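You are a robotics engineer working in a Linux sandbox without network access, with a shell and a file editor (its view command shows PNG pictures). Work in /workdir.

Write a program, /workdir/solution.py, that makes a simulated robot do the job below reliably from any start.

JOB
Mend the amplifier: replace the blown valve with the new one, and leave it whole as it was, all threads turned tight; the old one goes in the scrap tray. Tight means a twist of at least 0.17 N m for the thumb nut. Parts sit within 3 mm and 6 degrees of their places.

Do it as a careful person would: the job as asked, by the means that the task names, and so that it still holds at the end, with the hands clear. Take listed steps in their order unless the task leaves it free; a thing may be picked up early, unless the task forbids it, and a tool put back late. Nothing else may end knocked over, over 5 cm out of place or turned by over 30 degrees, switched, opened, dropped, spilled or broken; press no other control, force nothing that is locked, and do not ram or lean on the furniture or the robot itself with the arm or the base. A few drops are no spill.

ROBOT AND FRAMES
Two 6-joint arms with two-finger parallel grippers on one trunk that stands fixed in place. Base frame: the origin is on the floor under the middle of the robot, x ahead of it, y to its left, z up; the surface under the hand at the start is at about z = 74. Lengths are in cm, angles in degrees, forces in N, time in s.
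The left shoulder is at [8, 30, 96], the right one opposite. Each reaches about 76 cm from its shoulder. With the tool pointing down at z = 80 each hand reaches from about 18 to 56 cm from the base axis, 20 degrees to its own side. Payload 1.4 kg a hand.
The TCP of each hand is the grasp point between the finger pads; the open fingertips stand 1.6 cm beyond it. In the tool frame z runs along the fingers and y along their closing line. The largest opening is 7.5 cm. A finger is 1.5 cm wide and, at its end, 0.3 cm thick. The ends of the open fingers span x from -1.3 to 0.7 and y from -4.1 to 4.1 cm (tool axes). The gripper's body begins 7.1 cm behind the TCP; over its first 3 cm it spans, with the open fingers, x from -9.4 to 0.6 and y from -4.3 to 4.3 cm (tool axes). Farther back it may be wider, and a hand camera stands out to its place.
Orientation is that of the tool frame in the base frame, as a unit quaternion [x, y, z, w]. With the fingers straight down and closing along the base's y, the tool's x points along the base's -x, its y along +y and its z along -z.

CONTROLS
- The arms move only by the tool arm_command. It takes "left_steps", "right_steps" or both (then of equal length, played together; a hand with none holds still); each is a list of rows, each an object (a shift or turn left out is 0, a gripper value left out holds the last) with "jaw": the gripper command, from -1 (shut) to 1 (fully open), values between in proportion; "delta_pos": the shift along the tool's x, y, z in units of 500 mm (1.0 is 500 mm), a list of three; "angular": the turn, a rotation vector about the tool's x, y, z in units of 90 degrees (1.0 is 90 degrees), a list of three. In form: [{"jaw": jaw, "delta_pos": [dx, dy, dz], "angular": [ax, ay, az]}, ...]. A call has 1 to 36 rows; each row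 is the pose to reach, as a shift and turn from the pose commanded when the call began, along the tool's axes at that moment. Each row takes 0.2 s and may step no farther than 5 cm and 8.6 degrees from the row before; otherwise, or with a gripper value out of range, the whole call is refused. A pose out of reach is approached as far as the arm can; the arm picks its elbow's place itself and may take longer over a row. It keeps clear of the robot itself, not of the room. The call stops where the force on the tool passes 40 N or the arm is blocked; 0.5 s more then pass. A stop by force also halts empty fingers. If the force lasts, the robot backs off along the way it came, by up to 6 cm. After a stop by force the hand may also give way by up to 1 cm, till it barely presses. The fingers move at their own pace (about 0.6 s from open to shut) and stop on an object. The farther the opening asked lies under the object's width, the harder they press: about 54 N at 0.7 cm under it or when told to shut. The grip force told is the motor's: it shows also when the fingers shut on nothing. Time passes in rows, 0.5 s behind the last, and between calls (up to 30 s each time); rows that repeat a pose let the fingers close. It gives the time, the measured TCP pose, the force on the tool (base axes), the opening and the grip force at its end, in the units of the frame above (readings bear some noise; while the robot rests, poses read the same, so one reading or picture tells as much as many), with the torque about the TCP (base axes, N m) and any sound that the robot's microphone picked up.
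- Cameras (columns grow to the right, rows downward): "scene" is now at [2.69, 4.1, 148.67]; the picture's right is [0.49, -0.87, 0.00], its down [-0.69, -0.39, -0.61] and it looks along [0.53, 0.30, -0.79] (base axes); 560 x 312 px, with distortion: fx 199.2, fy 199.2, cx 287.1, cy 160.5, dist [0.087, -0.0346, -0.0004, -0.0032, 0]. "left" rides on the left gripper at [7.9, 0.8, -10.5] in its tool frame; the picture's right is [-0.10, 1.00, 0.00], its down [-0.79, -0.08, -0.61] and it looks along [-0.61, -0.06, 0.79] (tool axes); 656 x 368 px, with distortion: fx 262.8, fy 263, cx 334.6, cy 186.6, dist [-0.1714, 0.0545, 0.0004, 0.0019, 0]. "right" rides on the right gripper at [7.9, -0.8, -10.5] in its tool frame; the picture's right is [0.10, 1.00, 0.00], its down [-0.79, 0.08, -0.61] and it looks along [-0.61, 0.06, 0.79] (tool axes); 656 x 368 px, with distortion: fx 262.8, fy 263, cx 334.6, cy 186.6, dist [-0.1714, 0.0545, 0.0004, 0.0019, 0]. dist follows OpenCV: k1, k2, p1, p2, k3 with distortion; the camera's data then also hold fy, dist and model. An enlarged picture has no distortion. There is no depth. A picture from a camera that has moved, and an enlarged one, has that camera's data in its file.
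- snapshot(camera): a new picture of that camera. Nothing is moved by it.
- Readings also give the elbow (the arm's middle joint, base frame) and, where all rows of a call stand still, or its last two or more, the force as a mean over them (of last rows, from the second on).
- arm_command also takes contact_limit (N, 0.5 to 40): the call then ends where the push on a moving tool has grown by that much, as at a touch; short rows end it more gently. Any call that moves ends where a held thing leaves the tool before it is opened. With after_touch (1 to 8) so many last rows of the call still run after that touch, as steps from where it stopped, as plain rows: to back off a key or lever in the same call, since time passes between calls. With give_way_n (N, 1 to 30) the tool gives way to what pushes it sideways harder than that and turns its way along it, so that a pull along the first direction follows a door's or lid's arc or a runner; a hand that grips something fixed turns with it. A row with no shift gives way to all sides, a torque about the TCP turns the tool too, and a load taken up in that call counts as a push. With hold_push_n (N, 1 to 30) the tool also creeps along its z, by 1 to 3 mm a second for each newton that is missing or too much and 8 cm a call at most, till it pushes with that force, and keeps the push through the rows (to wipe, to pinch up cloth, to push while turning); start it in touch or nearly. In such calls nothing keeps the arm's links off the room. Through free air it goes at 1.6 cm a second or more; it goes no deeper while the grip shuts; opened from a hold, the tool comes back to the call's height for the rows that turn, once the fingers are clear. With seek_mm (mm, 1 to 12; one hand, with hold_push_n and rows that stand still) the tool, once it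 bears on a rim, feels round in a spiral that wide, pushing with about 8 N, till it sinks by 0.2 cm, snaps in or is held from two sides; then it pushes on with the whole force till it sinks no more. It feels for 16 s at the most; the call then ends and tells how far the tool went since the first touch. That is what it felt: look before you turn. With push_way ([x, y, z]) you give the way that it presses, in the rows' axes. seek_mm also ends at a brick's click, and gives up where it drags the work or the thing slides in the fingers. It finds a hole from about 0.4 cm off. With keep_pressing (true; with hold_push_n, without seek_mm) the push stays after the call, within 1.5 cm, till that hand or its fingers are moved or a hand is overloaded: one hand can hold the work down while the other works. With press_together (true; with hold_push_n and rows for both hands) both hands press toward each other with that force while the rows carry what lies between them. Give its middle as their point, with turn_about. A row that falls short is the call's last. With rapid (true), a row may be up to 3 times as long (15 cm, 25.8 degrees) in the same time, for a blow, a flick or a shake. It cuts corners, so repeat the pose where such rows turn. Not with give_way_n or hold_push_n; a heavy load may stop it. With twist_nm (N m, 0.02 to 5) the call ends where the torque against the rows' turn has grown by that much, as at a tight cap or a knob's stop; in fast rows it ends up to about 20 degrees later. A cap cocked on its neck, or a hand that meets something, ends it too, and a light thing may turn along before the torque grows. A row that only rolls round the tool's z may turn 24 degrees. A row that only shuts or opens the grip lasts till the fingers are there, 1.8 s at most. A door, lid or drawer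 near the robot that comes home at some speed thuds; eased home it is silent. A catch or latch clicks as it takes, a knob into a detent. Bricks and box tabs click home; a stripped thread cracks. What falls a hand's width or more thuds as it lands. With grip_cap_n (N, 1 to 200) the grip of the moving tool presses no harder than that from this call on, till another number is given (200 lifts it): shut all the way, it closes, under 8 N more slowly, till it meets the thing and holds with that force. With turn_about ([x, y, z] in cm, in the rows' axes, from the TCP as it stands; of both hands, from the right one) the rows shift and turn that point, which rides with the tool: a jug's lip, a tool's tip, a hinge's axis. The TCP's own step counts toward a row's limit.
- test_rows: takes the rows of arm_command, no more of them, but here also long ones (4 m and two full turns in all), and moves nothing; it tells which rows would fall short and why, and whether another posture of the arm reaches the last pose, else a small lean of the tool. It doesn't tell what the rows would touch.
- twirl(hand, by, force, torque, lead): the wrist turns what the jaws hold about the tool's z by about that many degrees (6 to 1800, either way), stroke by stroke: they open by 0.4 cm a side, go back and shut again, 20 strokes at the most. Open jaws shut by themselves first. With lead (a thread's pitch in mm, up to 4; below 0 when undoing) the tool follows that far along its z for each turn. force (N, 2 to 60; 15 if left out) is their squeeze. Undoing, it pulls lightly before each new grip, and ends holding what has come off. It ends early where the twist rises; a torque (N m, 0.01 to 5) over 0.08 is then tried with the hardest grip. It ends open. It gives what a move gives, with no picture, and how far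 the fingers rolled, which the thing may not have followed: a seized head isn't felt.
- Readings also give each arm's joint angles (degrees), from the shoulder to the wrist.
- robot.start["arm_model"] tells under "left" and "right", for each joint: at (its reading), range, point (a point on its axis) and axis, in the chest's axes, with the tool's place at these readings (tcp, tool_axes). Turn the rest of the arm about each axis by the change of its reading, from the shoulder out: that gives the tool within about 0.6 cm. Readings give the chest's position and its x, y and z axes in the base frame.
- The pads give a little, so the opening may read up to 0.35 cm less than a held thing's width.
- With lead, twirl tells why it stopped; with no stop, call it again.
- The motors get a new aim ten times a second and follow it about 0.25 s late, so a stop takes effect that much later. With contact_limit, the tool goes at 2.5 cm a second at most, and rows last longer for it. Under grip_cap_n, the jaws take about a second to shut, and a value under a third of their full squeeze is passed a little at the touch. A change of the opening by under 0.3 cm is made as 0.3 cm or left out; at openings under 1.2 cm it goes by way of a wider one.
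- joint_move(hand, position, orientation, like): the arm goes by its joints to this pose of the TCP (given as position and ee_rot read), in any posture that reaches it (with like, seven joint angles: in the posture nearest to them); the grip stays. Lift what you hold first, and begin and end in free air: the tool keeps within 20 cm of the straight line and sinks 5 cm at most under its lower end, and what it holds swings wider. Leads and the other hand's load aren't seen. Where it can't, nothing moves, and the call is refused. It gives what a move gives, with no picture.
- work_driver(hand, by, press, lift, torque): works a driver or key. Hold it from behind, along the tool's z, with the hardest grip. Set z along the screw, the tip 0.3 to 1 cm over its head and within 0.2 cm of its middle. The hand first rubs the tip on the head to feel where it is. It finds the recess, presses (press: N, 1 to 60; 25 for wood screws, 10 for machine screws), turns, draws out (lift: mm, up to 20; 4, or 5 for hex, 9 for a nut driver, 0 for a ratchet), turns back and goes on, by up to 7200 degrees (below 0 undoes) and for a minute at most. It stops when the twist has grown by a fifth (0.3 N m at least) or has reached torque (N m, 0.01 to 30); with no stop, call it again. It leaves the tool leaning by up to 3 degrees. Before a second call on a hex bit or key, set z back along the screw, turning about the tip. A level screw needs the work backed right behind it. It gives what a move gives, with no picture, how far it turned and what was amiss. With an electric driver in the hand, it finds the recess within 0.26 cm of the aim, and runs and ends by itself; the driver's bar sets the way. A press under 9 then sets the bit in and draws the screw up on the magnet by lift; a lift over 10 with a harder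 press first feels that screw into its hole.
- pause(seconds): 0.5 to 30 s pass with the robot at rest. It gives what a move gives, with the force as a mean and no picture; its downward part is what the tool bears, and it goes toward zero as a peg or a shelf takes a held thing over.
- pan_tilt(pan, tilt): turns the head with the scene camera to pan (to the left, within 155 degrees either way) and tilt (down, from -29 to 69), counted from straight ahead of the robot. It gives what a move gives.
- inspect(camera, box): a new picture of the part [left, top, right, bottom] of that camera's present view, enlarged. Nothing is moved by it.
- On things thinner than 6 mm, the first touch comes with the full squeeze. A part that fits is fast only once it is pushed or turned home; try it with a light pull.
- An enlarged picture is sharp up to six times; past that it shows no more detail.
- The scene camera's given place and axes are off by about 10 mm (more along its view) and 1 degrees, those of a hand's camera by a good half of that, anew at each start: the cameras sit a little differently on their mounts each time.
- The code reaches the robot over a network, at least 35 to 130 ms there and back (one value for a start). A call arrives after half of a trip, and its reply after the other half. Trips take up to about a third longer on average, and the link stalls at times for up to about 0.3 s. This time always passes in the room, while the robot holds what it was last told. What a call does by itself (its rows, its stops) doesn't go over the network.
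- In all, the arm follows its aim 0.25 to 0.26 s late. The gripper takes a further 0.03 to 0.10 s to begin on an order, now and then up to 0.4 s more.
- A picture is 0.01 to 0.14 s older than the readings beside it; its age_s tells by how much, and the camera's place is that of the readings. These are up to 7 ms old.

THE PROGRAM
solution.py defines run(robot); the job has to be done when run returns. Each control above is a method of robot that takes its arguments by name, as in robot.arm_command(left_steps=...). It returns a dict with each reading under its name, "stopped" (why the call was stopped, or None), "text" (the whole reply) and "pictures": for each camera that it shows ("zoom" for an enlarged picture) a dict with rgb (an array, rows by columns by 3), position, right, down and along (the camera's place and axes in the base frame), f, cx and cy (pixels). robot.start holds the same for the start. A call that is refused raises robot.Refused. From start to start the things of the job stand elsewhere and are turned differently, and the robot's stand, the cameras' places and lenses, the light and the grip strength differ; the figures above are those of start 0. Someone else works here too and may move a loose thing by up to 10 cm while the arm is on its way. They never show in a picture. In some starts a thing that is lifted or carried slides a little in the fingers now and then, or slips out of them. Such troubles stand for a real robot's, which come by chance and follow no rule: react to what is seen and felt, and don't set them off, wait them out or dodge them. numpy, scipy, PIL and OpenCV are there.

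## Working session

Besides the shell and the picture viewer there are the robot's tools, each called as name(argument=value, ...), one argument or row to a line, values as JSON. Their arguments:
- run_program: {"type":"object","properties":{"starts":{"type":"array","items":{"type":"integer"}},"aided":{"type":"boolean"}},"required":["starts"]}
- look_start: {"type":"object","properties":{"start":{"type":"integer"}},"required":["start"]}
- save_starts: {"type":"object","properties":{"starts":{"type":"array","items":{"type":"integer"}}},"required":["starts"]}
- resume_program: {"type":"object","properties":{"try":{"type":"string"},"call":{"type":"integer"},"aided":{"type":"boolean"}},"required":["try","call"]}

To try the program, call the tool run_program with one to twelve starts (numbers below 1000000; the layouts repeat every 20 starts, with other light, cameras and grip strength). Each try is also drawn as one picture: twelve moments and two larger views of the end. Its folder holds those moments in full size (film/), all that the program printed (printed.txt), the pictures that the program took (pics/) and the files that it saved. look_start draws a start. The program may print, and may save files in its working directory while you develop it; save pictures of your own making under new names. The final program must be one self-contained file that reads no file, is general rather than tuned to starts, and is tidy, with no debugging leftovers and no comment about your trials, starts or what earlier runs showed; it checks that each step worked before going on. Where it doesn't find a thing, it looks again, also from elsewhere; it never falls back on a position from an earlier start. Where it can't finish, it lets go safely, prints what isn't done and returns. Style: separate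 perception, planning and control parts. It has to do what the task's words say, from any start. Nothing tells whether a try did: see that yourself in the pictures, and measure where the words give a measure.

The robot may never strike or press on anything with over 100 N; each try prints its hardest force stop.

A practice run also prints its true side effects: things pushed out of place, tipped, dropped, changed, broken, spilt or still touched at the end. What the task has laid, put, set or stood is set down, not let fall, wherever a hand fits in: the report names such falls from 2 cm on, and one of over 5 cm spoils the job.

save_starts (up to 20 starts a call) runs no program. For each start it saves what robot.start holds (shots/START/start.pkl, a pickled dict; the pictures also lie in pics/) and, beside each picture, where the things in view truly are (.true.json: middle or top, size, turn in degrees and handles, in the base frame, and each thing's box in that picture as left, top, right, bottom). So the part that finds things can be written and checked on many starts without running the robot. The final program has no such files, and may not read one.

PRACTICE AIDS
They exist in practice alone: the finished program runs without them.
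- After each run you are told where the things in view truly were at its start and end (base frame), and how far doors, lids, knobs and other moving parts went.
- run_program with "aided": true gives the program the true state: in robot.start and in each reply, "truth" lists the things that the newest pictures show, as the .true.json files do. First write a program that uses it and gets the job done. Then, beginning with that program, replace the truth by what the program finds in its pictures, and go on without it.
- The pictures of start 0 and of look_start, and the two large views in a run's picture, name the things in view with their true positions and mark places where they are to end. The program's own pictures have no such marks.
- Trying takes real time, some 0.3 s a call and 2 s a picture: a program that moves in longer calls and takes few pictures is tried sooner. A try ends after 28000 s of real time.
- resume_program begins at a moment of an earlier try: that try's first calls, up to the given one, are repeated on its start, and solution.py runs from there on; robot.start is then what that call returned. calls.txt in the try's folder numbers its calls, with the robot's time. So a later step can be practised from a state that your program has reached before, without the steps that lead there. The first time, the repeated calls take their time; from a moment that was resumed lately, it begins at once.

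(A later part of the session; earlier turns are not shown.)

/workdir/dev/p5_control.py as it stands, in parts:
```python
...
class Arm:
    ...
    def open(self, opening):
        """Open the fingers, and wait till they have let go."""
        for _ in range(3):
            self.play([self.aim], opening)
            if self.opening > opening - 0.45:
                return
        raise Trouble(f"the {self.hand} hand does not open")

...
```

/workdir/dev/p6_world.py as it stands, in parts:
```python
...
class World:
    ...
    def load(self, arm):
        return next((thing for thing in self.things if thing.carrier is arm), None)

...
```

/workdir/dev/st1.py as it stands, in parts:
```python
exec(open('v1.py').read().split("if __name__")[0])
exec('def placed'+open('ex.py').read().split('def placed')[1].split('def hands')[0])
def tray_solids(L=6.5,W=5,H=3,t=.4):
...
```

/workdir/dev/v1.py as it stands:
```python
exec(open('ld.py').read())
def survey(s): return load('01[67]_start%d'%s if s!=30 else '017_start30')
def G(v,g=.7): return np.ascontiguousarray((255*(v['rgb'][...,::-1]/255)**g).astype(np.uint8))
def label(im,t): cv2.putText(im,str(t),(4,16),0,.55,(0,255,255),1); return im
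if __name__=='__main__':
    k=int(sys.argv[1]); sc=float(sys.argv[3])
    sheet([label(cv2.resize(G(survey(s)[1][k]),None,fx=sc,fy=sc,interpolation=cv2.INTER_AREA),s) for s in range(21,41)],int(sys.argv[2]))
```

```bash
cd /workdir/dev && sed -i "s#open('ex.py')#open('old/exp/ex.py')#" st1.py; cat ../runs/020_start2/trace.txt | cut -c1-190 | head -150
```

```text
   0    0.0 wake()
   2    0.0   fit_fingers(view2, None) -> fit 0.94/198  
   4    0.0   fit_fingers(view4, fit 0.94/198) -> fit 0.87/212  
   5    5.3   travel(left, @[ 23.2  54.6 102. ]) -> None  
   7    0.0   fit_fingers(view7, None) -> fit 1.00/214  
   9    0.0   fit_fingers(view9, fit 1.00/214) -> fit 0.96/234  
  10   10.6   travel(right, @[ 23.2 -54.6 102. ]) -> None  
  10   10.6 == step 0
  10   10.6 prepare(None)
  10   10.6   survey((amplifier))
  14    0.0       fit_resting(view14, amplifier, @[46.4 18.7 74. ], 0.80, 8) -> fit 0.94/657  
  14    0.0       observe_amplifier(view14) -> fit 0.94/546  
  14    0.0     find_in(view13, amplifier) ->   cpu 7.2
  14    0.0   calibrate(left)
  15   22.3     travel(left, @[37.4 22.6 96. ], 7.50) -> None  
  16    0.0     observe_amplifier(view16) -> fit 0.86/614  
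  17   25.2     travel(left, @[38.6 30.6 88.7], 7.50) -> None  
  18    0.0     observe_amplifier(view18) -> fit 0.86/543  
  19   29.0     travel(left, @[30.4  9.  95.8], 7.50) -> None  
  20    0.0     observe_amplifier(view20) -> fit 0.91/645  
  21   32.7   travel(left, @[ 23.2  54.6 102. ]) -> None  
  21   32.7   calibrate(right)
  22   38.1     travel(right, @[30.2  7.2 95.8], 7.50) -> None  
  23    0.0     observe_amplifier(view23) -> fit 0.87/552  
  24   39.8     travel(right, @[33.6 14.2 92.6], 7.50) -> None  
  25    0.0     observe_amplifier(view25) -> fit 0.88/599  
  26   41.2     travel(right, @[27.7 12.2 95.8], 7.50) -> None  
  27    0.0     observe_amplifier(view27) -> fit 0.87/657  
  28   47.2   travel(right, @[ 23.2 -54.6 102. ]) -> None  
  28   47.2   survey((amplifier,scrap tray,new valve), (valve stand))
  32    0.0     observe_amplifier(view32) -> fit 0.92/657  
  33    0.0       fit_resting(view33, scrap tray, @[ 42.  -10.7  74. ], 0.80, 8) -> fit 0.72/180  
  33    0.0     find_in(view31, scrap tray) ->  scrap tray at [ 42.01 -10.75  75.38] 
  34    0.0       fit_resting(view34, new valve, @[60.9 -4.1 75.6], 0.80, 8) -> fit 0.92/64  
  34    0.0     find_in(view31, new valve) ->  new valve at [62.26 -7.79 75.47] err [-0.84  0.41 -0.03] tilt 92.0/92 
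  35    0.0       fit_resting(view35, valve stand, @[55.9 -9.8 74. ], 0.80, 8) -> fit 0.99/150  
  35    0.0     find_in(view31, valve stand) ->  valve stand at [ 55.95 -10.05  74.89] 
  35    0.0     transfer(new valve, ., (thumb nut,thumb nut,guard cage,keeper bar)) -> r17>l33>r4 cost 52.5  cpu 1.7
  35    0.0     strokes(thumb nut) -> (l0,345,565)  
  35    0.0     strokes(thumb nut) -> (l0,325,545)  
  35    0.0   allot_spots() -> None  cpu 4.1
  35    0.0 == step 1
  35    0.0 take_off(thumb nut)
  35    0.0   unscrew(thumb nut)
  35    0.0     strokes(thumb nut, None) -> (l0,345,565)  
  35    0.0     grasp(thumb nut, l0, @[47.3 26.4 90. ])
  36   59.2       travel(left, @[47.  26.4 96.2], 3.75) -> None  
  37    0.0       observe_amplifier(view37) -> fit 0.87/878  
  44   66.5       close 30 width 2.38 grip 29.9
  44   66.5       -> True thumb nut at [47.24 26.39 90.61] err [-0.76  0.09  0.01] tilt 0.0/0 
  45    0.0     observe_amplifier(view45) -> fit 0.86/811  
  46    0.0     fit_gripped(view46, thumb nut, 0.25, 2.50) -> fit 0.89/165  
  46    0.0     bias [-0.02 -0.    0.05 -0.07 -0.56  0.01] thumb nut at [47.24 26.38 90.61] err [-0.76  0.08  0.01] tilt 0.0/0
  47   69.5     stroke (455.00,565,200) w 2.38 tz -0.07 F [-8.2  1.7 -0.6] thumb nut at [47.24 26.38 90.64] err [-0.76  0.08 -0.06] tilt 0.0/0
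  48    0.0     observe_amplifier(view48) -> fit 0.90/224  
  49   75.9     stroke (345,565,200) w 2.38 tz -0.16 F [-7.3  2.4 -2. ] thumb nut at [47.24 26.38 90.7 ] err [-0.76  0.08  0.  ] tilt 0.0/0
  50   82.3     stroke (345,565,200) w 2.40 tz -0.13 F [-10.3   1.7   0.2] thumb nut at [47.24 26.38 90.76] err [-0.76  0.08 -0.04] tilt 0.0/0
  51   88.5     stroke (345,565,30) w 2.40 tz -0.13 F [-3.3  0.6 -0.2] thumb nut at [47.24 26.38 90.82] err [-0.76  0.08 -0.08] tilt 0.0/0
  52   94.7     stroke (345,565,30) w 2.35 tz -0.13 F [-9.3  1.9  0.3] thumb nut at [47.24 26.38 90.89] err [-0.76  0.08 -0.01] tilt 0.0/0
  53  101.1     stroke (345,565,30) w 2.33 tz -0.15 F [-7.4  2.   0.2] thumb nut at [47.24 26.38 90.95] err [-0.76  0.08 -0.05] tilt 0.0/0
  54    0.0     observe_amplifier(view54) -> fit 0.88/224  
  55  108.0     stroke (345,565,30) w 2.33 tz -0.09 F [0.8 0.4 0.3] thumb nut at [47.25 26.38 91.01] err [-0.75  0.08  0.01] tilt 0.0/0
  56  114.4     stroke (345,565,30) w 2.33 tz -0.11 F [-3.1  0.9 -2.3] thumb nut at [47.25 26.38 91.07] err [-0.75  0.08 -0.03] tilt 0.0/0
  57  120.8     stroke (345,565,30) w 2.33 tz -0.12 F [-12.1   1.9   0.4] thumb nut at [47.25 26.38 91.13] err [-0.75  0.08 -0.07] tilt 0.0/0
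  58  127.2     stroke (345,565,30) w 2.33 tz -0.10 F [5.4 1.7 1.8] thumb nut at [47.25 26.38 91.19] err [-0.75  0.08 -0.01] tilt 0.0/0
  59  133.6     stroke (345,565,30) w 2.33 tz -0.09 F [ 5.3  0.4 -0.6] thumb nut at [47.25 26.38 91.21] err [-0.75  0.18 -0.09] tilt 0.0/1
  60  139.0     stroke (345,455.00,30) w 2.33 tz -0.09 F [0.5 1.7 0. ] thumb nut at [47.25 26.38 91.21] err [-0.75  0.08 -0.09] tilt 0.0/1
  61  140.4     comes_off() -> True  
  62  141.8   transfer(thumb nut, .) -> l0 cost 5.2  
  62  141.8   bring(thumb nut, .)
  62  141.8     transfer(thumb nut, .) -> l0 cost 5.2  
  63  144.0   travel(left, @[49.9 40.  80.1]) -> None  
  64    0.0     fit_gripped(view64, thumb nut, 0.25, 2.50) -> fit 0.51/101  
  64    0.0     fit_gripped(view64, thumb nut, 0.80, 12) -> fit 0.51/101  
  64    0.0   sight_load(left, thumb nut) ->  thumb nut at [50.07 40.06 79.78] err [-0.83  0.36 -0.12] tilt 0.6/1 
  64    0.0   set_down(left, thumb nut, @[50. 40. 74.])
  69  150.9     release(left, thumb nut) ->  thumb nut at [49.96 40.12 74.83] err [-0.94  0.42  0.23] tilt 0.4/0 
  69  150.9     ->  thumb nut at [49.96 40.12 74.83] err [-0.94  0.42  0.23] tilt 0.4/0 
  70    0.0     fit_resting(view70, thumb nut, @[50.  40.1 74.2], 0.60, 4) -> fit 0.59/120  
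  70    0.0     fit_resting(view70, thumb nut, @[50.1 40.  74. ], 0.80, 8) -> fit 0.61/125  
  70    0.0   sight(left, thumb nut) ->  thumb nut at [50.06 40.08 74.59] err [-0.84  0.38 -0.01] tilt 0.1/0 
  70    0.0 == step 2
  70    0.0 take_off(thumb nut)
  70    0.0   unscrew(thumb nut)
  70    0.0     strokes(thumb nut, None) -> (l0,325,545)  
  70    0.0     grasp(thumb nut, l0, @[44.8 13.  90. ])
  71  154.5       travel(left, @[44.6 13.1 96.2], 3.75) -> None  
  72    0.0       observe_amplifier(view72) -> fit 0.89/591  
  78  161.1       close 30 width 2.33 grip 29.5
  78  161.1       -> True thumb nut at [44.82 12.99 90.61] err [-0.78  0.09  0.01] tilt 0.0/0 
  79    0.0     observe_amplifier(view79) -> fit 0.82/582  
  80    0.0     fit_gripped(view80, thumb nut, 0.25, 2.50) -> fit 0.78/142  
  80    0.0     bias [-0.02 -0.01 -0.01  0.02 -0.58 -0.  ] thumb nut at [44.84 12.98 90.61] err [-0.76  0.08  0.01] tilt 0.0/0
  81  163.9     stroke (435.00,545,200) w 2.30 tz -0.12 F [ 7.7 -2.9  3.9] thumb nut at [44.84 12.98 90.64] err [-0.76  0.08 -0.06] tilt 0.0/0
  82    0.0     observe_amplifier(view82) -> fit 0.80/394  
  83  170.5     stroke (325,545,200) w 2.27 tz -0.13 F [-9.7  5.9 -0.5] thumb nut at [44.84 13.   90.7 ] err [-0.76  0.1   0.  ] tilt 0.0/0
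  84  176.7     stroke (325,545,200) w 2.27 tz -0.12 F [-9.3  5.6  0. ] thumb nut at [44.84 13.   90.76] err [-0.76  0.1  -0.04] tilt 0.0/0
  85  183.3     stroke (325,545,30) w 2.30 tz -0.11 F [-8.5  5.1 -2.2] thumb nut at [44.84 13.   90.82] err [-0.76  0.1  -0.08] tilt 0.0/0
  86  189.5     stroke (325,545,30) w 2.30 tz -0.12 F [ 6.8 -2.3  3.7] thumb nut at [44.84 13.   90.88] err [-0.76  0.1  -0.02] tilt 0.0/0
  87  196.1     stroke (325,545,30) w 2.33 tz -0.15 F [ 7.  -2.2  4.3] thumb nut at [44.84 13.   90.95] err [-0.76  0.1  -0.05] tilt 0.0/0
  88    0.0     observe_amplifier(view88) -> fit 0.81/401  
  89  202.8     stroke (325,545,30) w 2.33 tz -0.11 F [ 5.9 -2.4  2.7] thumb nut at [44.85 13.03 91.01] err [-0.75  0.13  0.01] tilt 0.0/0
  90  209.2     stroke (325,545,30) w 2.35 tz -0.10 F [-9.9  3.6 -3. ] thumb nut at [44.85 13.03 91.07] err [-0.75  0.13 -0.03] tilt 0.0/0
  91  215.6     stroke (325,545,30) w 2.35 tz -0.15 F [-10.3   5.2   0. ] thumb nut at [44.85 13.03 91.13] err [-0.75  0.13 -0.07] tilt 0.0/0
  92  222.0     stroke (325,545,30) w 2.35 tz -0.13 F [-4.6  2.9  0. ] thumb nut at [44.85 13.03 91.19] err [-0.75  0.13 -0.01] tilt 0.0/0
  93  228.7     stroke (325,545,30) w 2.35 tz -0.10 F [-8.9  3.8 -0.3] thumb nut at [44.85 13.03 91.21] err [-0.75  0.13 -0.09] tilt 0.0/1
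  94  234.1     stroke (325,435.00,30) w 2.35 tz -0.11 F [-9.5  3.8  0.6] thumb nut at [44.85 13.03 91.21] err [-0.75  0.13  0.01] tilt 0.0/0
  96  236.7     comes_off() -> False  
  97    0.0     observe_amplifier(view97) -> fit 0.79/572  
  98  242.6     stroke (325,545,30) w 2.33 tz -0.10 F [-9.5  5.   0.3] thumb nut at [44.88 13.03 91.21] err [-0.72  0.13 -0.09] tilt 0.0/1
  99  248.2     stroke (325,435.00,30) w 2.33 tz -0.14 F [ 8.9 -4.6  2.7] thumb nut at [44.88 13.03 91.21] err [-0.72  0.13  0.01] tilt 0.0/0
 101  250.8     comes_off() -> False  
 102  256.2     stroke (325,545,30) w 2.33 tz -0.08 F [ 9.6 -2.9  2. ] thumb nut at [44.88 13.03 91.21] err [-0.72  0.13 -0.09] tilt 0.0/1
 103  261.5     stroke (325,435.00,30) w 2.33 tz -0.14 F [-8.6  3.9 -0.3] thumb nut at [44.88 13.03 91.21] err [-0.72  0.13 -0.09] tilt 0.0/0
 105  263.9     comes_off() -> False  
 106  269.1     stroke (325,545,30) w 2.33 tz -0.11 F [-8.2  4.   1.3] thumb nut at [44.88 13.03 91.21] err [-0.72  0.13 -0.09] tilt 0.0/0
 107  274.5     stroke (325,435.00,30) w 2.33 tz -0.09 F [-0.5  0.   0.9] thumb nut at [44.88 13.03 91.21] err [-0.72  0.13 -0.09] tilt 0.0/0
 109  277.1     comes_off() -> False  
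 110  282.5     stroke (325,545,30) w 2.33 tz -0.11 F [-4.7  2.  -0.3] thumb nut at [44.88 13.03 91.21] err [-0.72  0.13 -0.09] tilt 0.0/1
 111  288.1     stroke (325,435.00,30) w 2.33 tz -0.11 F [-3.7  2.  -0.6] thumb nut at [44.88 13.03 91.21] err [-0.72  0.13  0.01] tilt 0.0/0
 113  290.7     comes_off() -> False  
 114  296.5     stroke (325,545,30) w 2.33 tz -0.34 F [-10.3   5.6   0.4] thumb nut at [44.88 13.03 91.21] err [-0.72  0.13  0.01] tilt 0.0/0
 115  302.1     stroke (325,435.00,30) w 2.25 tz -0.19 F [ 8.2 -2.8  1. ] thumb nut at [44.88 13.03 91.21] err [-0.72  0.13  0.01] tilt 0.0/0
 117  305.1     comes_off() -> False  
 118    0.0     observe_amplifier(view118) -> fit 0.80/621  
 119  311.1     stroke (325,545,30) w 2.33 tz -0.11 F [ 6.6 -2.   2.1] thumb nut at [44.89 12.99 91.21] err [-0.71  0.09 -0.09] tilt 0.0/1
 120  316.5     stroke (325,435.00,30) w 2.33 tz -0.06 F [-7.8  4.1 -0.1] thumb nut at [44.89 12.99 91.21] err [-0.71  0.09 -0.09] tilt 0.0/0
 122  319.1     comes_off() -> False  
 123  324.7     stroke (325,545,30) w 2.33 tz -0.11 F [ 3.7 -1.8  0.4] thumb nut at [44.89 12.99 91.21] err [-0.71  0.09 -0.09] tilt 0.0/0
 124  330.0     stroke (325,435.00,30) w 2.33 tz -0.13 F [ 6.3 -3.1  0.3] thumb nut at [44.89 12.99 91.21] err [-0.71  0.09 -0.09] tilt 0.0/1
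 126  332.6     comes_off() -> False  
 127  338.2     !! stopped: stopped in row 19 (left hand): the held thing left the tool; the commanded pose is now the measured one
 127  338.2     !! TROUBLE the left arm was stopped (stopped in row 19 (left hand): the held thing left the tool; the commanded pose is now the measured one)
 127  338.2 recover(thumb nut)
 127  338.2   back_off()
 131  344.9     travel(left, @[ 23.2  54.6 102. ]) -> None  
 132  345.6   survey((amplifier))
 136    0.0     observe_amplifier(view136) -> fit 0.90/639  
 136    0.0 take_off(thumb nut)
 136    0.0   unscrew(thumb nut)
 136    0.0     strokes(thumb nut, None) -> (l0,325,545)  
 136    0.0     grasp(thumb nut, l0, @[44.9 12.9 90.6])
 137  351.2       travel(left, @[44.7 13.  96.8], 3.75) -> None  
 138    0.0       observe_amplifier(view138) -> fit 0.85/602  
 144  357.8       close 30 width 2.38 grip 29.6
 144  357.8       -> True thumb nut at [44.91 12.9  91.22] err [-0.69 -0.    0.02] tilt 0.0/0 
 145  359.9     stroke (435.00,545,200) w 2.30 tz -0.47 F [-0.2  1.   0. ] thumb nut at [44.91 12.9  91.22] err [-0.69 -0.    0.02] tilt 0.0/0
 146    0.0     observe_amplifier(view146) -> fit 0.75/374  
 147  366.4     !! stopped: stopped in row 24 (left hand): the held thing left the tool; the commanded pose is now the measured one
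 147  366.4     !! TROUBLE the left arm was stopped (stopped in row 24 (left hand): the held thing left the tool; the commanded pose is now the measured one)
```

```bash
cd /workdir/dev && cat > lg.py <<'EOF'
import pickle,glob,sys,numpy as np
np.set_printoptions(precision=2,suppress=True,linewidth=200)
run,a,b,h=sys.argv[1],int(sys.argv[2]),int(sys.argv[3]),sys.argv[4]; name=sys.argv[5] if len(sys.argv)>5 else None
L=pickle.load(open(glob.glob('/workdir/runs/%s*/log.pkl'%run)[0],'rb')); base=min(s[1] for s in L[2].values()) if 0 not in L[2] else 0; L=L[0]
for i in range(a,b+1):
    n,k,r=L[i-1-base]
    if n!='arm_command': print(i,n); continue
    rows=k.get(h+'_steps') or []
    p=np.array(r[h+'_position'])
    t=[x for x in r.get('truth') or [] if x['name']==name and 'centre' in x]; t=min(t,key=lambda x:np.linalg.norm(p-x['centre'])) if t else None
    print(i,len(rows),'%.1f'%r['time_s'],np.array(rows[-1]['delta_pos'])*50 if rows else '',p,'F',np.array(r[h+'_contact_force']),'T',np.array(r[h+'_torque']),'w',r[h+'_width'],r[h+'_gripper_force'],t and (t['centre'],t['yaw'],t.get('tilt')),r['stopped'] or '',r.get('heard') or '')
EOF
python3 lg.py 020_start2 58 62 left "thumb nut"; python3 lg.py 020_start2 92 127 left "thumb nut"; grep -v "observe_amp\|travel" ../runs/020_start7/trace.txt | cut -c1-170 | tail -52 | head -40
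```

```text
58 26 127.2 [ 0.   -0.02 -0.06] [48.21 26.17 92.3 ] F [5.4 1.7 1.8] T [-0.17 -0.14 -0.1 ] w 2.33 25.8 ([48.0, 26.3, 91.2], 179.0, 0)  
59 26 133.6 [ 0.01 -0.01 -0.02] [48.22 26.02 92.34] F [ 5.3  0.4 -0.6] T [ 0.13 -0.06 -0.09] w 2.33 26.4 ([48.0, 26.2, 91.3], 35.0, 1)  
60 21 139.0 [-0.17  0.44  0.02] [47.95 26.06 92.36] F [0.5 1.7 0. ] T [-0.08  0.1  -0.09] w 2.33 29.5 ([48.0, 26.3, 91.3], 139.0, 1)  
61 4 140.4 [-0.42  0.07 -1.04] [47.77 26.03 93.14] F [-2.2  0.1 -0.8] T [ 0.03 -0.05  0.  ] w 2.33 30.0 ([47.8, 26.3, 92.0], 139.0, 1)  
62 4 141.8 [-0.5  -0.05 -3.04] [47.56 26.03 96.32] F [-6.7  0.3 -3.2] T [ 0.   -0.1   0.02] w 2.33 29.3 ([47.6, 26.2, 95.2], 139.0, 1)  
92 26 222.0 [ 0.01 -0.01 -0.07] [45.55 11.95 92.06] F [-4.6  2.9  0. ] T [-0.09 -0.17 -0.13] w 2.35 27.1 ([45.6, 12.9, 91.2], 157.0, 0)  
93 26 228.7 [ 0.01 -0.   -0.02] [45.61 12.19 92.15] F [-8.9  3.8 -0.3] T [ 0.05 -0.1  -0.1 ] w 2.35 27.3 ([45.6, 12.9, 91.3], 14.0, 1)  
94 21 234.1 [-0.17  0.44  0.02] [45.1  12.48 92.21] F [-9.5  3.8  0.6] T [-0.02 -0.12 -0.11] w 2.35 27.7 ([45.6, 12.9, 91.2], 120.0, 0)  
95 4 235.5 [-0.07  0.03 -0.97] [45.   12.46 92.74] F [-1.   0.7 -1.1] T [ 0.   -0.07 -0.01] w 2.35 28.2 ([45.5, 12.9, 91.7], 120.0, 0)  
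96 3 236.7 [ 0.29 -0.    1.16] [45.08 12.46 92.19] F [ 6.2 -2.1  4.9] T [0.04 0.05 0.04] w 2.35 27.3 ([45.6, 12.9, 91.2], 120.0, 0)  
97 inspect
98 21 242.6 [-0.84 -0.1  -0.07] [45.59 12.11 92.18] F [-9.5  5.   0.3] T [-0.09 -0.12 -0.1 ] w 2.33 29.3 ([45.6, 12.9, 91.3], -23.0, 1)  
99 21 248.2 [-0.22  0.46  0.03] [45.12 12.3  92.18] F [ 8.9 -4.6  2.7] T [-0.01  0.16 -0.14] w 2.33 27.8 ([45.6, 12.9, 91.2], 82.0, 0)  
100 4 249.6 [-0.03 -0.11 -0.95] [45.04 12.33 92.59] F [-0.8  0.9 -1.2] T [-0.01  0.01 -0.02] w 2.33 28.0 ([45.6, 12.9, 91.7], 82.0, 0)  
101 3 250.8 [0.3  0.   1.16] [45.09 12.28 92.12] F [ 6.1 -1.5  4.3] T [-0.04  0.08 -0.05] w 2.33 27.2 ([45.6, 12.9, 91.2], 82.0, 0)  
102 21 256.2 [-0.71  0.06 -0.13] [45.63 12.04 92.13] F [ 9.6 -2.9  2. ] T [ 0.1   0.   -0.08] w 2.33 28.1 ([45.6, 12.9, 91.3], -59.0, 1)  
103 21 261.5 [-0.19  0.44  0.02] [45.13 12.31 92.03] F [-8.6  3.9 -0.3] T [-0.1  -0.06 -0.14] w 2.33 29.5 ([45.6, 12.9, 91.3], 48.0, 0)  
104 3 262.7 [-0.03 -0.07 -0.79] [45.07 12.32 92.47] F [-0.4  0.5 -1.4] T [ 0.   -0.06  0.02] w 2.33 29.6 ([45.5, 12.9, 91.6], 48.0, 0)  
105 3 263.9 [0.29 0.   1.16] [45.11 12.29 92.03] F [ 3.  -1.6  3.8] T [-0.01 -0.03 -0.02] w 2.33 30.3 ([45.6, 12.9, 91.2], 48.0, 0)  
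106 21 269.1 [-0.72  0.03 -0.29] [45.62 12.12 92.18] F [-8.2  4.   1.3] T [ 0.03 -0.12 -0.11] w 2.33 29.8 ([45.6, 12.9, 91.3], -96.0, 0)  
107 21 274.5 [-0.19  0.44  0.02] [45.2  12.34 92.06] F [-0.5  0.   0.9] T [ 0.02  0.08 -0.09] w 2.33 28.6 ([45.6, 12.9, 91.3], 11.0, 0)  
108 4 275.9 [-0.09  0.   -0.81] [45.17 12.34 92.52] F [-1.7  0.2 -1.7] T [-0.02 -0.08  0.06] w 2.33 28.6 ([45.5, 12.9, 91.7], 11.0, 0)  
109 3 277.1 [0.29 0.   1.16] [45.16 12.24 92.05] F [ 1.  -0.3  2.6] T [ 0.03 -0.01  0.02] w 2.33 28.7 ([45.6, 12.9, 91.2], 11.0, 0)  
110 21 282.5 [-0.66 -0.04 -0.27] [45.62 12.15 92.23] F [-4.7  2.  -0.3] T [ 0.04 -0.14 -0.11] w 2.33 28.0 ([45.6, 12.9, 91.3], -131.0, 1)  
111 21 288.1 [-0.19  0.43  0.02] [45.26 12.4  92.11] F [-3.7  2.  -0.6] T [ 0.    0.1  -0.11] w 2.33 28.1 ([45.6, 12.9, 91.2], -25.0, 0)  
112 4 289.5 [-0.14  0.09 -0.84] [45.18 12.4  92.68] F [-1.4  0.1 -1.9] T [-0.04 -0.07 -0.01] w 2.33 28.7 ([45.5, 12.9, 91.8], -25.0, 0)  
113 3 290.7 [0.29 0.   1.16] [45.22 12.24 92.16] F [11.1 -4.1  6.2] T [ 0.06  0.27 -0.03] w 2.33 28.8 ([45.6, 12.9, 91.2], -25.0, 0)  
114 21 296.5 [-0.62 -0.13 -0.23] [45.56 12.09 92.28] F [-10.3   5.6   0.4] T [-0.09 -0.23 -0.34] w 2.33 29.8 ([45.6, 12.9, 91.2], -24.0, 0)  
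115 21 302.1 [-0.19  0.43  0.02] [43.83 12.94 92.1 ] F [ 8.2 -2.8  1. ] T [-0.11 -0.12 -0.19] w 2.25 29.5 ([45.6, 12.9, 91.2], -24.0, 0)  
116 6 303.9 [ 1.35  0.01 -1.19] [43.76 12.97 92.12] F [-1.1  0.  -2.5] T [ 0.   -0.07  0.02] w 2.25 29.5 ([45.6, 12.9, 91.3], -24.0, 0)  
117 3 305.1 [ 0.22 -0.01  1.18] [43.82 12.99 92.  ] F [ 1.6 -0.5  6. ] T [-0.02  0.16  0.1 ] w 2.25 29.9 ([45.6, 12.9, 91.3], -24.0, 1)  
118 inspect
119 21 311.1 [-2.22 -0.18  0.07] [45.65 12.   92.11] F [ 6.6 -2.   2.1] T [-0.05 -0.08 -0.11] w 2.33 28.7 ([45.6, 12.9, 91.3], -168.0, 1)  
120 21 316.5 [-0.24  0.45  0.03] [45.28 12.29 92.08] F [-7.8  4.1 -0.1] T [ 0.03 -0.07 -0.06] w 2.33 29.8 ([45.6, 12.9, 91.3], -62.0, 0)  
121 4 317.9 [-0.13  0.16 -0.87] [45.24 12.27 92.56] F [-1.   0.4 -2.3] T [-0.01 -0.06  0.01] w 2.33 29.9 ([45.5, 12.9, 91.7], -62.0, 0)  
122 3 319.1 [0.3  0.01 1.16] [45.28 12.32 92.1 ] F [ 6.5 -3.1  3.9] T [0.11 0.13 0.08] w 2.33 30.7 ([45.6, 12.9, 91.3], -62.0, 1)  
123 21 324.7 [-0.61 -0.17 -0.22] [45.7  12.16 92.1 ] F [ 3.7 -1.8  0.4] T [ 0.12  0.02 -0.11] w 2.33 29.1 ([45.6, 12.9, 91.3], 156.0, 0)  
124 21 330.0 [-0.21  0.43  0.02] [45.27 12.34 92.13] F [ 6.3 -3.1  0.3] T [ 0.    0.13 -0.13] w 2.33 31.9 ([45.6, 12.9, 91.3], -100.0, 1)  
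125 4 331.4 [-0.14  0.15 -0.9 ] [45.2  12.26 92.66] F [-1.3  0.9 -1.2] T [-0.05 -0.05  0.  ] w 2.33 31.8 ([45.5, 12.9, 91.8], -100.0, 1)  
126 3 332.6 [ 0.29 -0.    1.16] [45.32 12.33 92.06] F [ 5.6 -2.3  4.2] T [-0.05 -0.02  0.  ] w 2.33 32.2 ([45.6, 12.9, 91.2], -100.0, 0)  
127 21 338.2 [-0.62 -0.17 -0.18] [47.83 12.92 92.42] F [-0.2  0.8 -0.5] T [ 0.04 -0.08  0.01] w 0.0 38.9 ([45.6, 12.9, 91.2], -108.0, 0) stopped in row 19 (left hand): the held thing left the tool; the commanded pose is now the measured one 
  46   73.3     stroke (427.50,530,200) w 2.30 tz -0.06 F [-4.5  0.4 -0.9] thumb nut at [48.98 18.4  90.59] err [ 0.78 -0.3  -0.11] tilt 0.0/0
  48   79.6     stroke (325,530,200) w 2.30 tz -0.12 F [-11.5   2.7   0.4] thumb nut at [48.98 18.42 90.65] err [ 0.78 -0.28 -0.05] tilt 0.0/0
  49   85.5     stroke (325,530,200) w 2.34 tz -0.12 F [-0.5  0.6  2.3] thumb nut at [48.98 18.42 90.71] err [ 0.78 -0.28 -0.09] tilt 0.0/0
  50   91.5     stroke (325,530,30) w 2.40 tz -0.10 F [ 3.8 -1.8  1.3] thumb nut at [48.98 18.42 90.76] err [ 0.78 -0.28 -0.04] tilt 0.0/0
  51   97.8     stroke (325,530,30) w 2.34 tz -0.11 F [-10.4   2.6   0.6] thumb nut at [48.98 18.42 90.82] err [ 0.78 -0.28 -0.08] tilt 0.0/0
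  52  104.2     stroke (325,530,30) w 2.40 tz -0.03 F [-8.9  1.2  0.6] thumb nut at [48.98 18.42 90.88] err [ 0.78 -0.28 -0.02] tilt 0.0/0
  54  110.7     stroke (325,530,30) w 2.37 tz -0.08 F [ 8.2 -2.3  3.7] thumb nut at [48.98 18.43 90.93] err [ 0.78 -0.27 -0.07] tilt 0.0/0
  55  116.9     stroke (325,530,30) w 2.43 tz -0.10 F [-0.1 -1.8  0.1] thumb nut at [48.98 18.43 90.99] err [ 0.78 -0.27 -0.01] tilt 0.0/0
  56  123.0     stroke (325,530,30) w 2.34 tz -0.07 F [ 5.6 -3.7  2.7] thumb nut at [48.98 18.43 91.05] err [ 0.78 -0.27 -0.05] tilt 0.0/0
  57  129.6     stroke (325,530,30) w 2.30 tz 0.01 F [-1.2 -0.8  0.8] thumb nut at [48.98 18.43 91.1 ] err [ 0.78 -0.27  0.  ] tilt 0.0/0
  58  135.7     stroke (325,530,30) w 2.40 tz -0.08 F [ 8.2 -3.3  3. ] thumb nut at [48.98 18.43 91.16] err [ 0.78 -0.27 -0.04] tilt 0.0/0
  60  142.2     stroke (325,530,30) w 2.40 tz -0.09 F [ 7.3 -2.8  3.4] thumb nut at [48.97 18.44 91.16] err [ 0.77 -0.26 -0.04] tilt 0.0/0
  61  147.7     !! stopped: stopped in row 20 (left hand): the held thing left the tool; the commanded pose is now the measured one
  61  147.7     !! TROUBLE the left arm was stopped (stopped in row 20 (left hand): the held thing left the tool; the commanded pose is now the measured one)
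  61  147.7 recover(thumb nut)
  61  147.7   back_off()
  66  155.2   survey((amplifier))
  70    0.0 take_off(thumb nut)
  70    0.0   unscrew(thumb nut)
  70    0.0     strokes(thumb nut, None) -> (l0,325,530)  
  70    0.0     grasp(thumb nut, l0, @[49.  18.4 90.5])
  80  169.3       close 30 width 2.37 grip 29.2
  80  169.3       -> True thumb nut at [48.96 18.41 91.16] err [ 0.76 -0.29 -0.04] tilt 0.0/0 
  81  171.6     stroke (427.50,530,200) w 2.30 tz -0.48 F [-6.2  2.7  0.2] thumb nut at [48.96 18.41 91.16] err [ 0.76 -0.29 -0.04] tilt 0.0/0
  83  177.8     !! stopped: stopped in row 22 (left hand): the held thing left the tool; the commanded pose is now the measured one
  83  177.8     !! TROUBLE the left arm was stopped (stopped in row 22 (left hand): the held thing left the tool; the commanded pose is now the measured one)
  83  177.8 recover(thumb nut)
  83  177.8   back_off()
  88  185.0   survey((amplifier))
  92    0.0 take_off(thumb nut)
  92    0.0   unscrew(thumb nut)
  92    0.0     strokes(thumb nut, None) -> (l0,325,530)  
  92    0.0     grasp(thumb nut, l0, @[48.9 18.4 90.5])
  99  196.6       close 30 width 2.37 grip 28.9
  99  196.6       -> True thumb nut at [48.95 18.4  91.16] err [ 0.75 -0.3  -0.04] tilt 0.0/0 
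 100  198.8     stroke (427.50,530,200) w 2.30 tz -0.50 F [ 5.6 -0.4  1.3] thumb nut at [48.95 18.4  91.16] err [ 0.75 -0.3  -0.04] tilt 0.0/0
 102  205.0     !! stopped: stopped in row 22 (left hand): the held thing left the tool; the commanded pose is now the measured one
 102  205.0     !! TROUBLE the left arm was stopped (stopped in row 22 (left hand): the held thing left the tool; the commanded pose is now the measured one)
 102  205.0 recover(thumb nut)
 102  205.0   back_off()
```

```bash
cd /workdir/dev && python3 lg.py 020_start7 55 65 left "thumb nut"; python3 lg.py 020_start7 79 84 left "thumb nut"; echo; grep -v "observe_amp\|travel" ../runs/020_start6/trace.txt | cut -c1-170 | sed -n '/step 1/,$p' | head -60; grep -h "moving\|went\|nut" ../runs/020_start7/*.txt | grep -v stroke | tail -5 | cut -c1-300; ls ../runs/020_start7
```

```text
55 24 116.9 [ 0.02 -0.01 -0.07] [48.21 18.28 91.58] F [-0.1 -1.8  0.1] T [ 0.03  0.02 -0.1 ] w 2.43 26.0 ([48.2, 18.7, 91.0], -111.0, 0)  
56 24 123.0 [ 0.02 -0.01 -0.06] [48.27 18.2  91.7 ] F [ 5.6 -3.7  2.7] T [ 0.04 -0.02 -0.07] w 2.34 27.2 ([48.2, 18.7, 91.1], 81.0, 0)  
57 24 129.6 [ 0.01 -0.01 -0.06] [48.26 18.2  91.75] F [-1.2 -0.8  0.8] T [0.07 0.07 0.01] w 2.3 30.1 ([48.2, 18.7, 91.1], -91.0, 0)  
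58 24 135.7 [ 0.01 -0.01 -0.06] [48.27 18.4  91.75] F [ 8.2 -3.3  3. ] T [ 0.12  0.06 -0.08] w 2.4 27.5 ([48.2, 18.7, 91.2], 97.0, 0)  
59 inspect
60 24 142.2 [-0.14  0.01  0.04] [48.29 18.18 91.88] F [ 7.3 -2.8  3.4] T [ 0.05 -0.06 -0.09] w 2.4 26.3 ([48.2, 18.7, 91.2], -77.0, 0)  
61 20 147.7 [-0.27  0.26  0.03] [44.99 20.   92.22] F [-10.6   3.   -2.7] T [-0.02  0.1  -0.05] w 0.0 39.0 ([48.2, 18.7, 91.2], -132.0, 0) stopped in row 20 (left hand): the held thing left the tool; the commanded pose is now the measured one 
62 1 148.6 [0. 0. 0.] [45.25 20.03 92.22] F [-0.9  0.  -0.3] T [0.02 0.12 0.01] w 0.0 38.2 ([48.2, 18.7, 91.2], -132.0, 0)  
63 1 149.8 [0. 0. 0.] [45.71 19.94 92.  ] F [3.1 0.4 0.3] T [ 0.01  0.04 -0.02] w 3.49 0.1 ([48.2, 18.7, 91.2], -132.0, 0)  
64 4 151.3 [-0.72  0.18 -3.79] [46.44 19.72 95.66] F [12.8 -3.3  3.4] T [-0.08  0.16 -0.06] w 3.49 0.0 ([48.2, 18.7, 91.2], -132.0, 0)  
65 12 154.3 [31.84 25.39 -6.21] [ 23.37  53.73 100.21] F [-1.5 -2.3 -2.5] T [ 0.07 -0.02 -0.03] w 3.49 0.0 ([48.2, 18.7, 91.2], -132.0, 0)  
79 1 167.9 [ 0.02 -0.   -0.11] [48.04 18.89 91.93] F [-2.2  0.3 -1.8] T [ 0.05 -0.08  0.04] w 3.81 0.1 ([48.2, 18.7, 91.2], -132.0, 0)  
80 1 169.3 [0. 0. 0.] [48.04 18.93 92.04] F [ 5.  -1.5 -0.3] T [ 0.03  0.13 -0.03] w 2.37 29.2 ([48.2, 18.7, 91.2], -132.0, 0)  
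81 8 171.6 [-0.65 -0.22  0.11] [48.26 18.87 92.  ] F [-6.2  2.7  0.2] T [ 0.1  -0.09 -0.48] w 2.3 46.3 ([48.2, 18.7, 91.2], -131.0, 0)  
82 inspect
83 24 177.8 [-0.18  0.15  0.06] [50.35 18.33 92.49] F [-0.1  0.7  0.4] T [-0.05 -0.11 -0.01] w 0.0 38.5 ([48.2, 18.7, 91.2], -132.0, 0) stopped in row 22 (left hand): the held thing left the tool; the commanded pose is now the measured one 
84 1 178.6 [-0. -0. -0.] [50.26 18.39 92.47] F [ 0.3 -0.6 -0.6] T [-0.01 -0.1  -0.02] w 0.0 38.7 ([48.2, 18.7, 91.2], -132.0, 0)  

  35    0.0 == step 1
  35    0.0 take_off(thumb nut)
  35    0.0   unscrew(thumb nut)
  35    0.0     strokes(thumb nut, None) -> (l0,340,565)  
  35    0.0     grasp(thumb nut, l0, @[44.2 23.6 89.9])
  44   70.6       close 30 width 2.40 grip 32.0
  44   70.6       -> True thumb nut at [44.25 23.61 90.56] err [ 0.75 -1.09 -0.04] tilt 0.0/0 
  46    0.0     fit_gripped(view46, thumb nut, 0.25, 2.50) -> fit 0.84/176  
  46    0.0     bias [-0.01  0.02 -0.    0.11 -0.17 -0.02] thumb nut at [44.29 23.6  90.56] err [ 0.79 -1.1  -0.04] tilt 0.0/0
  47   73.6     stroke (452.50,565,200) w 2.38 tz -0.12 F [-6.9  0.8  0.5] thumb nut at [44.29 23.6  90.59] err [ 0.79 -1.1  -0.11] tilt 0.0/0
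  49   80.2     !! TROUBLE the fingers lost the thumb nut
  49   80.2 recover(thumb nut)
  49   80.2   back_off()
  54   87.9   survey((amplifier))
  58    0.0 take_off(thumb nut)
  58    0.0   unscrew(thumb nut)
  58    0.0     strokes(thumb nut, None) -> (l0,340,565)  
  58    0.0     grasp(thumb nut, l0, @[44.3 23.6 90. ])
  65   98.8       close 30 width 2.35 grip 25.9
  65   98.8       -> True thumb nut at [44.26 23.59 90.65] err [ 0.76 -1.11 -0.05] tilt 0.0/0 
  66  101.0     stroke (452.50,565,200) w 2.33 tz -0.13 F [-10.5   1.6   0. ] thumb nut at [44.26 23.59 90.68] err [ 0.76 -1.11 -0.02] tilt 0.0/0
  68  107.5     stroke (340,565,200) w 2.38 tz -0.12 F [ 0.5 -1.6  2.6] thumb nut at [44.25 23.58 90.74] err [ 0.75 -1.12 -0.06] tilt 0.0/0
  69  113.8     stroke (340,565,200) w 2.38 tz -0.15 F [-9.1  1.4 -2.2] thumb nut at [44.25 23.58 90.81] err [ 0.75 -1.12  0.01] tilt 0.0/0
  70  120.2     stroke (340,565,30) w 2.38 tz -0.08 F [-6.3  0.5 -0.3] thumb nut at [44.25 23.58 90.87] err [ 0.75 -1.12 -0.03] tilt 0.0/0
  71  126.9     stroke (340,565,30) w 2.31 tz -0.13 F [ 9.  -1.4  3.9] thumb nut at [44.25 23.58 90.93] err [ 0.75 -1.12 -0.07] tilt 0.0/0
  72  133.5     stroke (340,565,30) w 2.31 tz -0.09 F [-10.8   1.4  -3.3] thumb nut at [44.25 23.58 90.99] err [ 0.75 -1.12 -0.01] tilt 0.0/0
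  74  140.3     stroke (340,565,30) w 2.38 tz -0.13 F [-4.5  0.4  0.2] thumb nut at [44.24 23.58 91.06] err [ 0.74 -1.12 -0.04] tilt 0.0/0
  75  147.4     stroke (340,565,30) w 2.42 tz -0.16 F [2.6 0.1 0.1] thumb nut at [44.24 23.58 91.12] err [ 0.74 -1.12  0.02] tilt 0.0/0
  76  154.1     stroke (340,565,30) w 2.38 tz -0.15 F [-10.2   1.    0.6] thumb nut at [44.24 23.58 91.16] err [ 0.74 -1.12 -0.04] tilt 0.0/0
  77  159.7     stroke (340,452.50,30) w 2.33 tz -0.12 F [-3.   0.7 -0.4] thumb nut at [44.24 23.58 91.16] err [ 0.74 -1.12 -0.04] tilt 0.0/0
  79  162.4     comes_off() -> False  
  80  168.0     stroke (340,565,30) w 2.33 tz -0.08 F [ 7.7 -1.2  3.1] thumb nut at [44.24 23.58 91.16] err [ 0.64 -1.12 -0.14] tilt 0.0/1
  81  173.6     stroke (340,452.50,30) w 2.40 tz -0.09 F [7.3 0.2 1.5] thumb nut at [44.24 23.58 91.16] err [ 0.74 -1.12 -0.14] tilt 0.0/1
  83  176.3     comes_off() -> False  
  84  181.7     stroke (340,565,30) w 2.40 tz -0.19 F [ 2.9 -0.8 -0.6] thumb nut at [44.24 23.58 91.16] err [ 0.74 -1.12 -0.04] tilt 0.0/0
  85  187.3     stroke (340,452.50,30) w 2.42 tz -0.26 F [ 2.3 -0.1  2.3] thumb nut at [44.24 23.58 91.16] err [ 0.74 -1.12 -0.04] tilt 0.0/0
  87  190.0     comes_off() -> False  
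  89  196.4     stroke (340,565,30) w 2.38 tz -0.17 F [6.6 0.3 3.1] thumb nut at [44.27 23.58 91.15] err [ 0.77 -1.12 -0.05] tilt 0.0/0
  90  202.3     stroke (340,452.50,30) w 2.38 tz -0.15 F [-8.   0.9  0.2] thumb nut at [44.27 23.58 91.15] err [ 0.77 -1.12 -0.05] tilt 0.0/0
  92  205.3     comes_off() -> False  
  93  210.9     stroke (340,565,30) w 2.42 tz -0.10 F [-1.4 -0.1 -0.2] thumb nut at [44.27 23.58 91.15] err [ 0.77 -1.22 -0.15] tilt 0.0/1
  94  216.4     stroke (340,452.50,30) w 2.40 tz -0.10 F [ 0.5 -0.5  2.7] thumb nut at [44.27 23.58 91.15] err [ 0.77 -1.12 -0.15] tilt 0.0/1
  96  219.0     comes_off() -> False  
  97  225.1     stroke (340,565,30) w 2.40 tz -0.28 F [-1.8  1.1  0.3] thumb nut at [44.27 23.58 91.15] err [ 0.77 -1.12 -0.05] tilt 0.0/0
  98  230.5     stroke (340,452.50,30) w 2.40 tz -0.41 F [-6.3  2.   0.9] thumb nut at [44.27 23.58 91.15] err [ 0.77 -1.12 -0.05] tilt 0.0/0
 100  233.1     comes_off() -> False  
 101  238.9     stroke (340,565,30) w 2.35 tz -0.09 F [ 2.1 -0.3  0.2] thumb nut at [44.27 23.58 91.15] err [ 0.77 -1.22 -0.15] tilt 0.0/1
 102  244.6     stroke (340,452.50,30) w 2.33 tz -0.07 F [ 9.8 -1.6  3.7] thumb nut at [44.27 23.58 91.15] err [ 0.77 -1.12 -0.15] tilt 0.0/1
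 103  246.0     comes_off() -> True  
 104  247.2   transfer(thumb nut, .) -> None  
 104  247.2     transfer(new valve, ., (thumb nut,thumb nut,guard cage,keeper bar)) -> r29>l0 cost 14.9  
 104  247.2     strokes(thumb nut) -> (l0,325,545)  
 104  247.2   allot_spots() -> None  cpu 1.7
 104  247.2   bring(thumb nut, .)
 104  247.2     transfer(thumb nut, .) -> None  
 104  247.2     !! TROUBLE found no way to move the thumb nut
 104  247.2 recover(thumb nut)
 104  247.2   back_off()
 106  250.7   survey((amplifier))
 110    0.0 take_off(thumb nut)
  92    0.0 take_off(thumb nut)
  92    0.0   unscrew(thumb nut)
  92    0.0     grasp(thumb nut, l0, @[48.9 18.4 90.5])
  99  196.6       -> True thumb nut at [48.95 18.4  91.16] err [ 0.75 -0.3  -0.04] tilt 0.0/0 
 102  205.0 recover(thumb nut)
calls.txt
film
film.png
log.pkl
pics
printed.txt
solution.py
trace.txt
```

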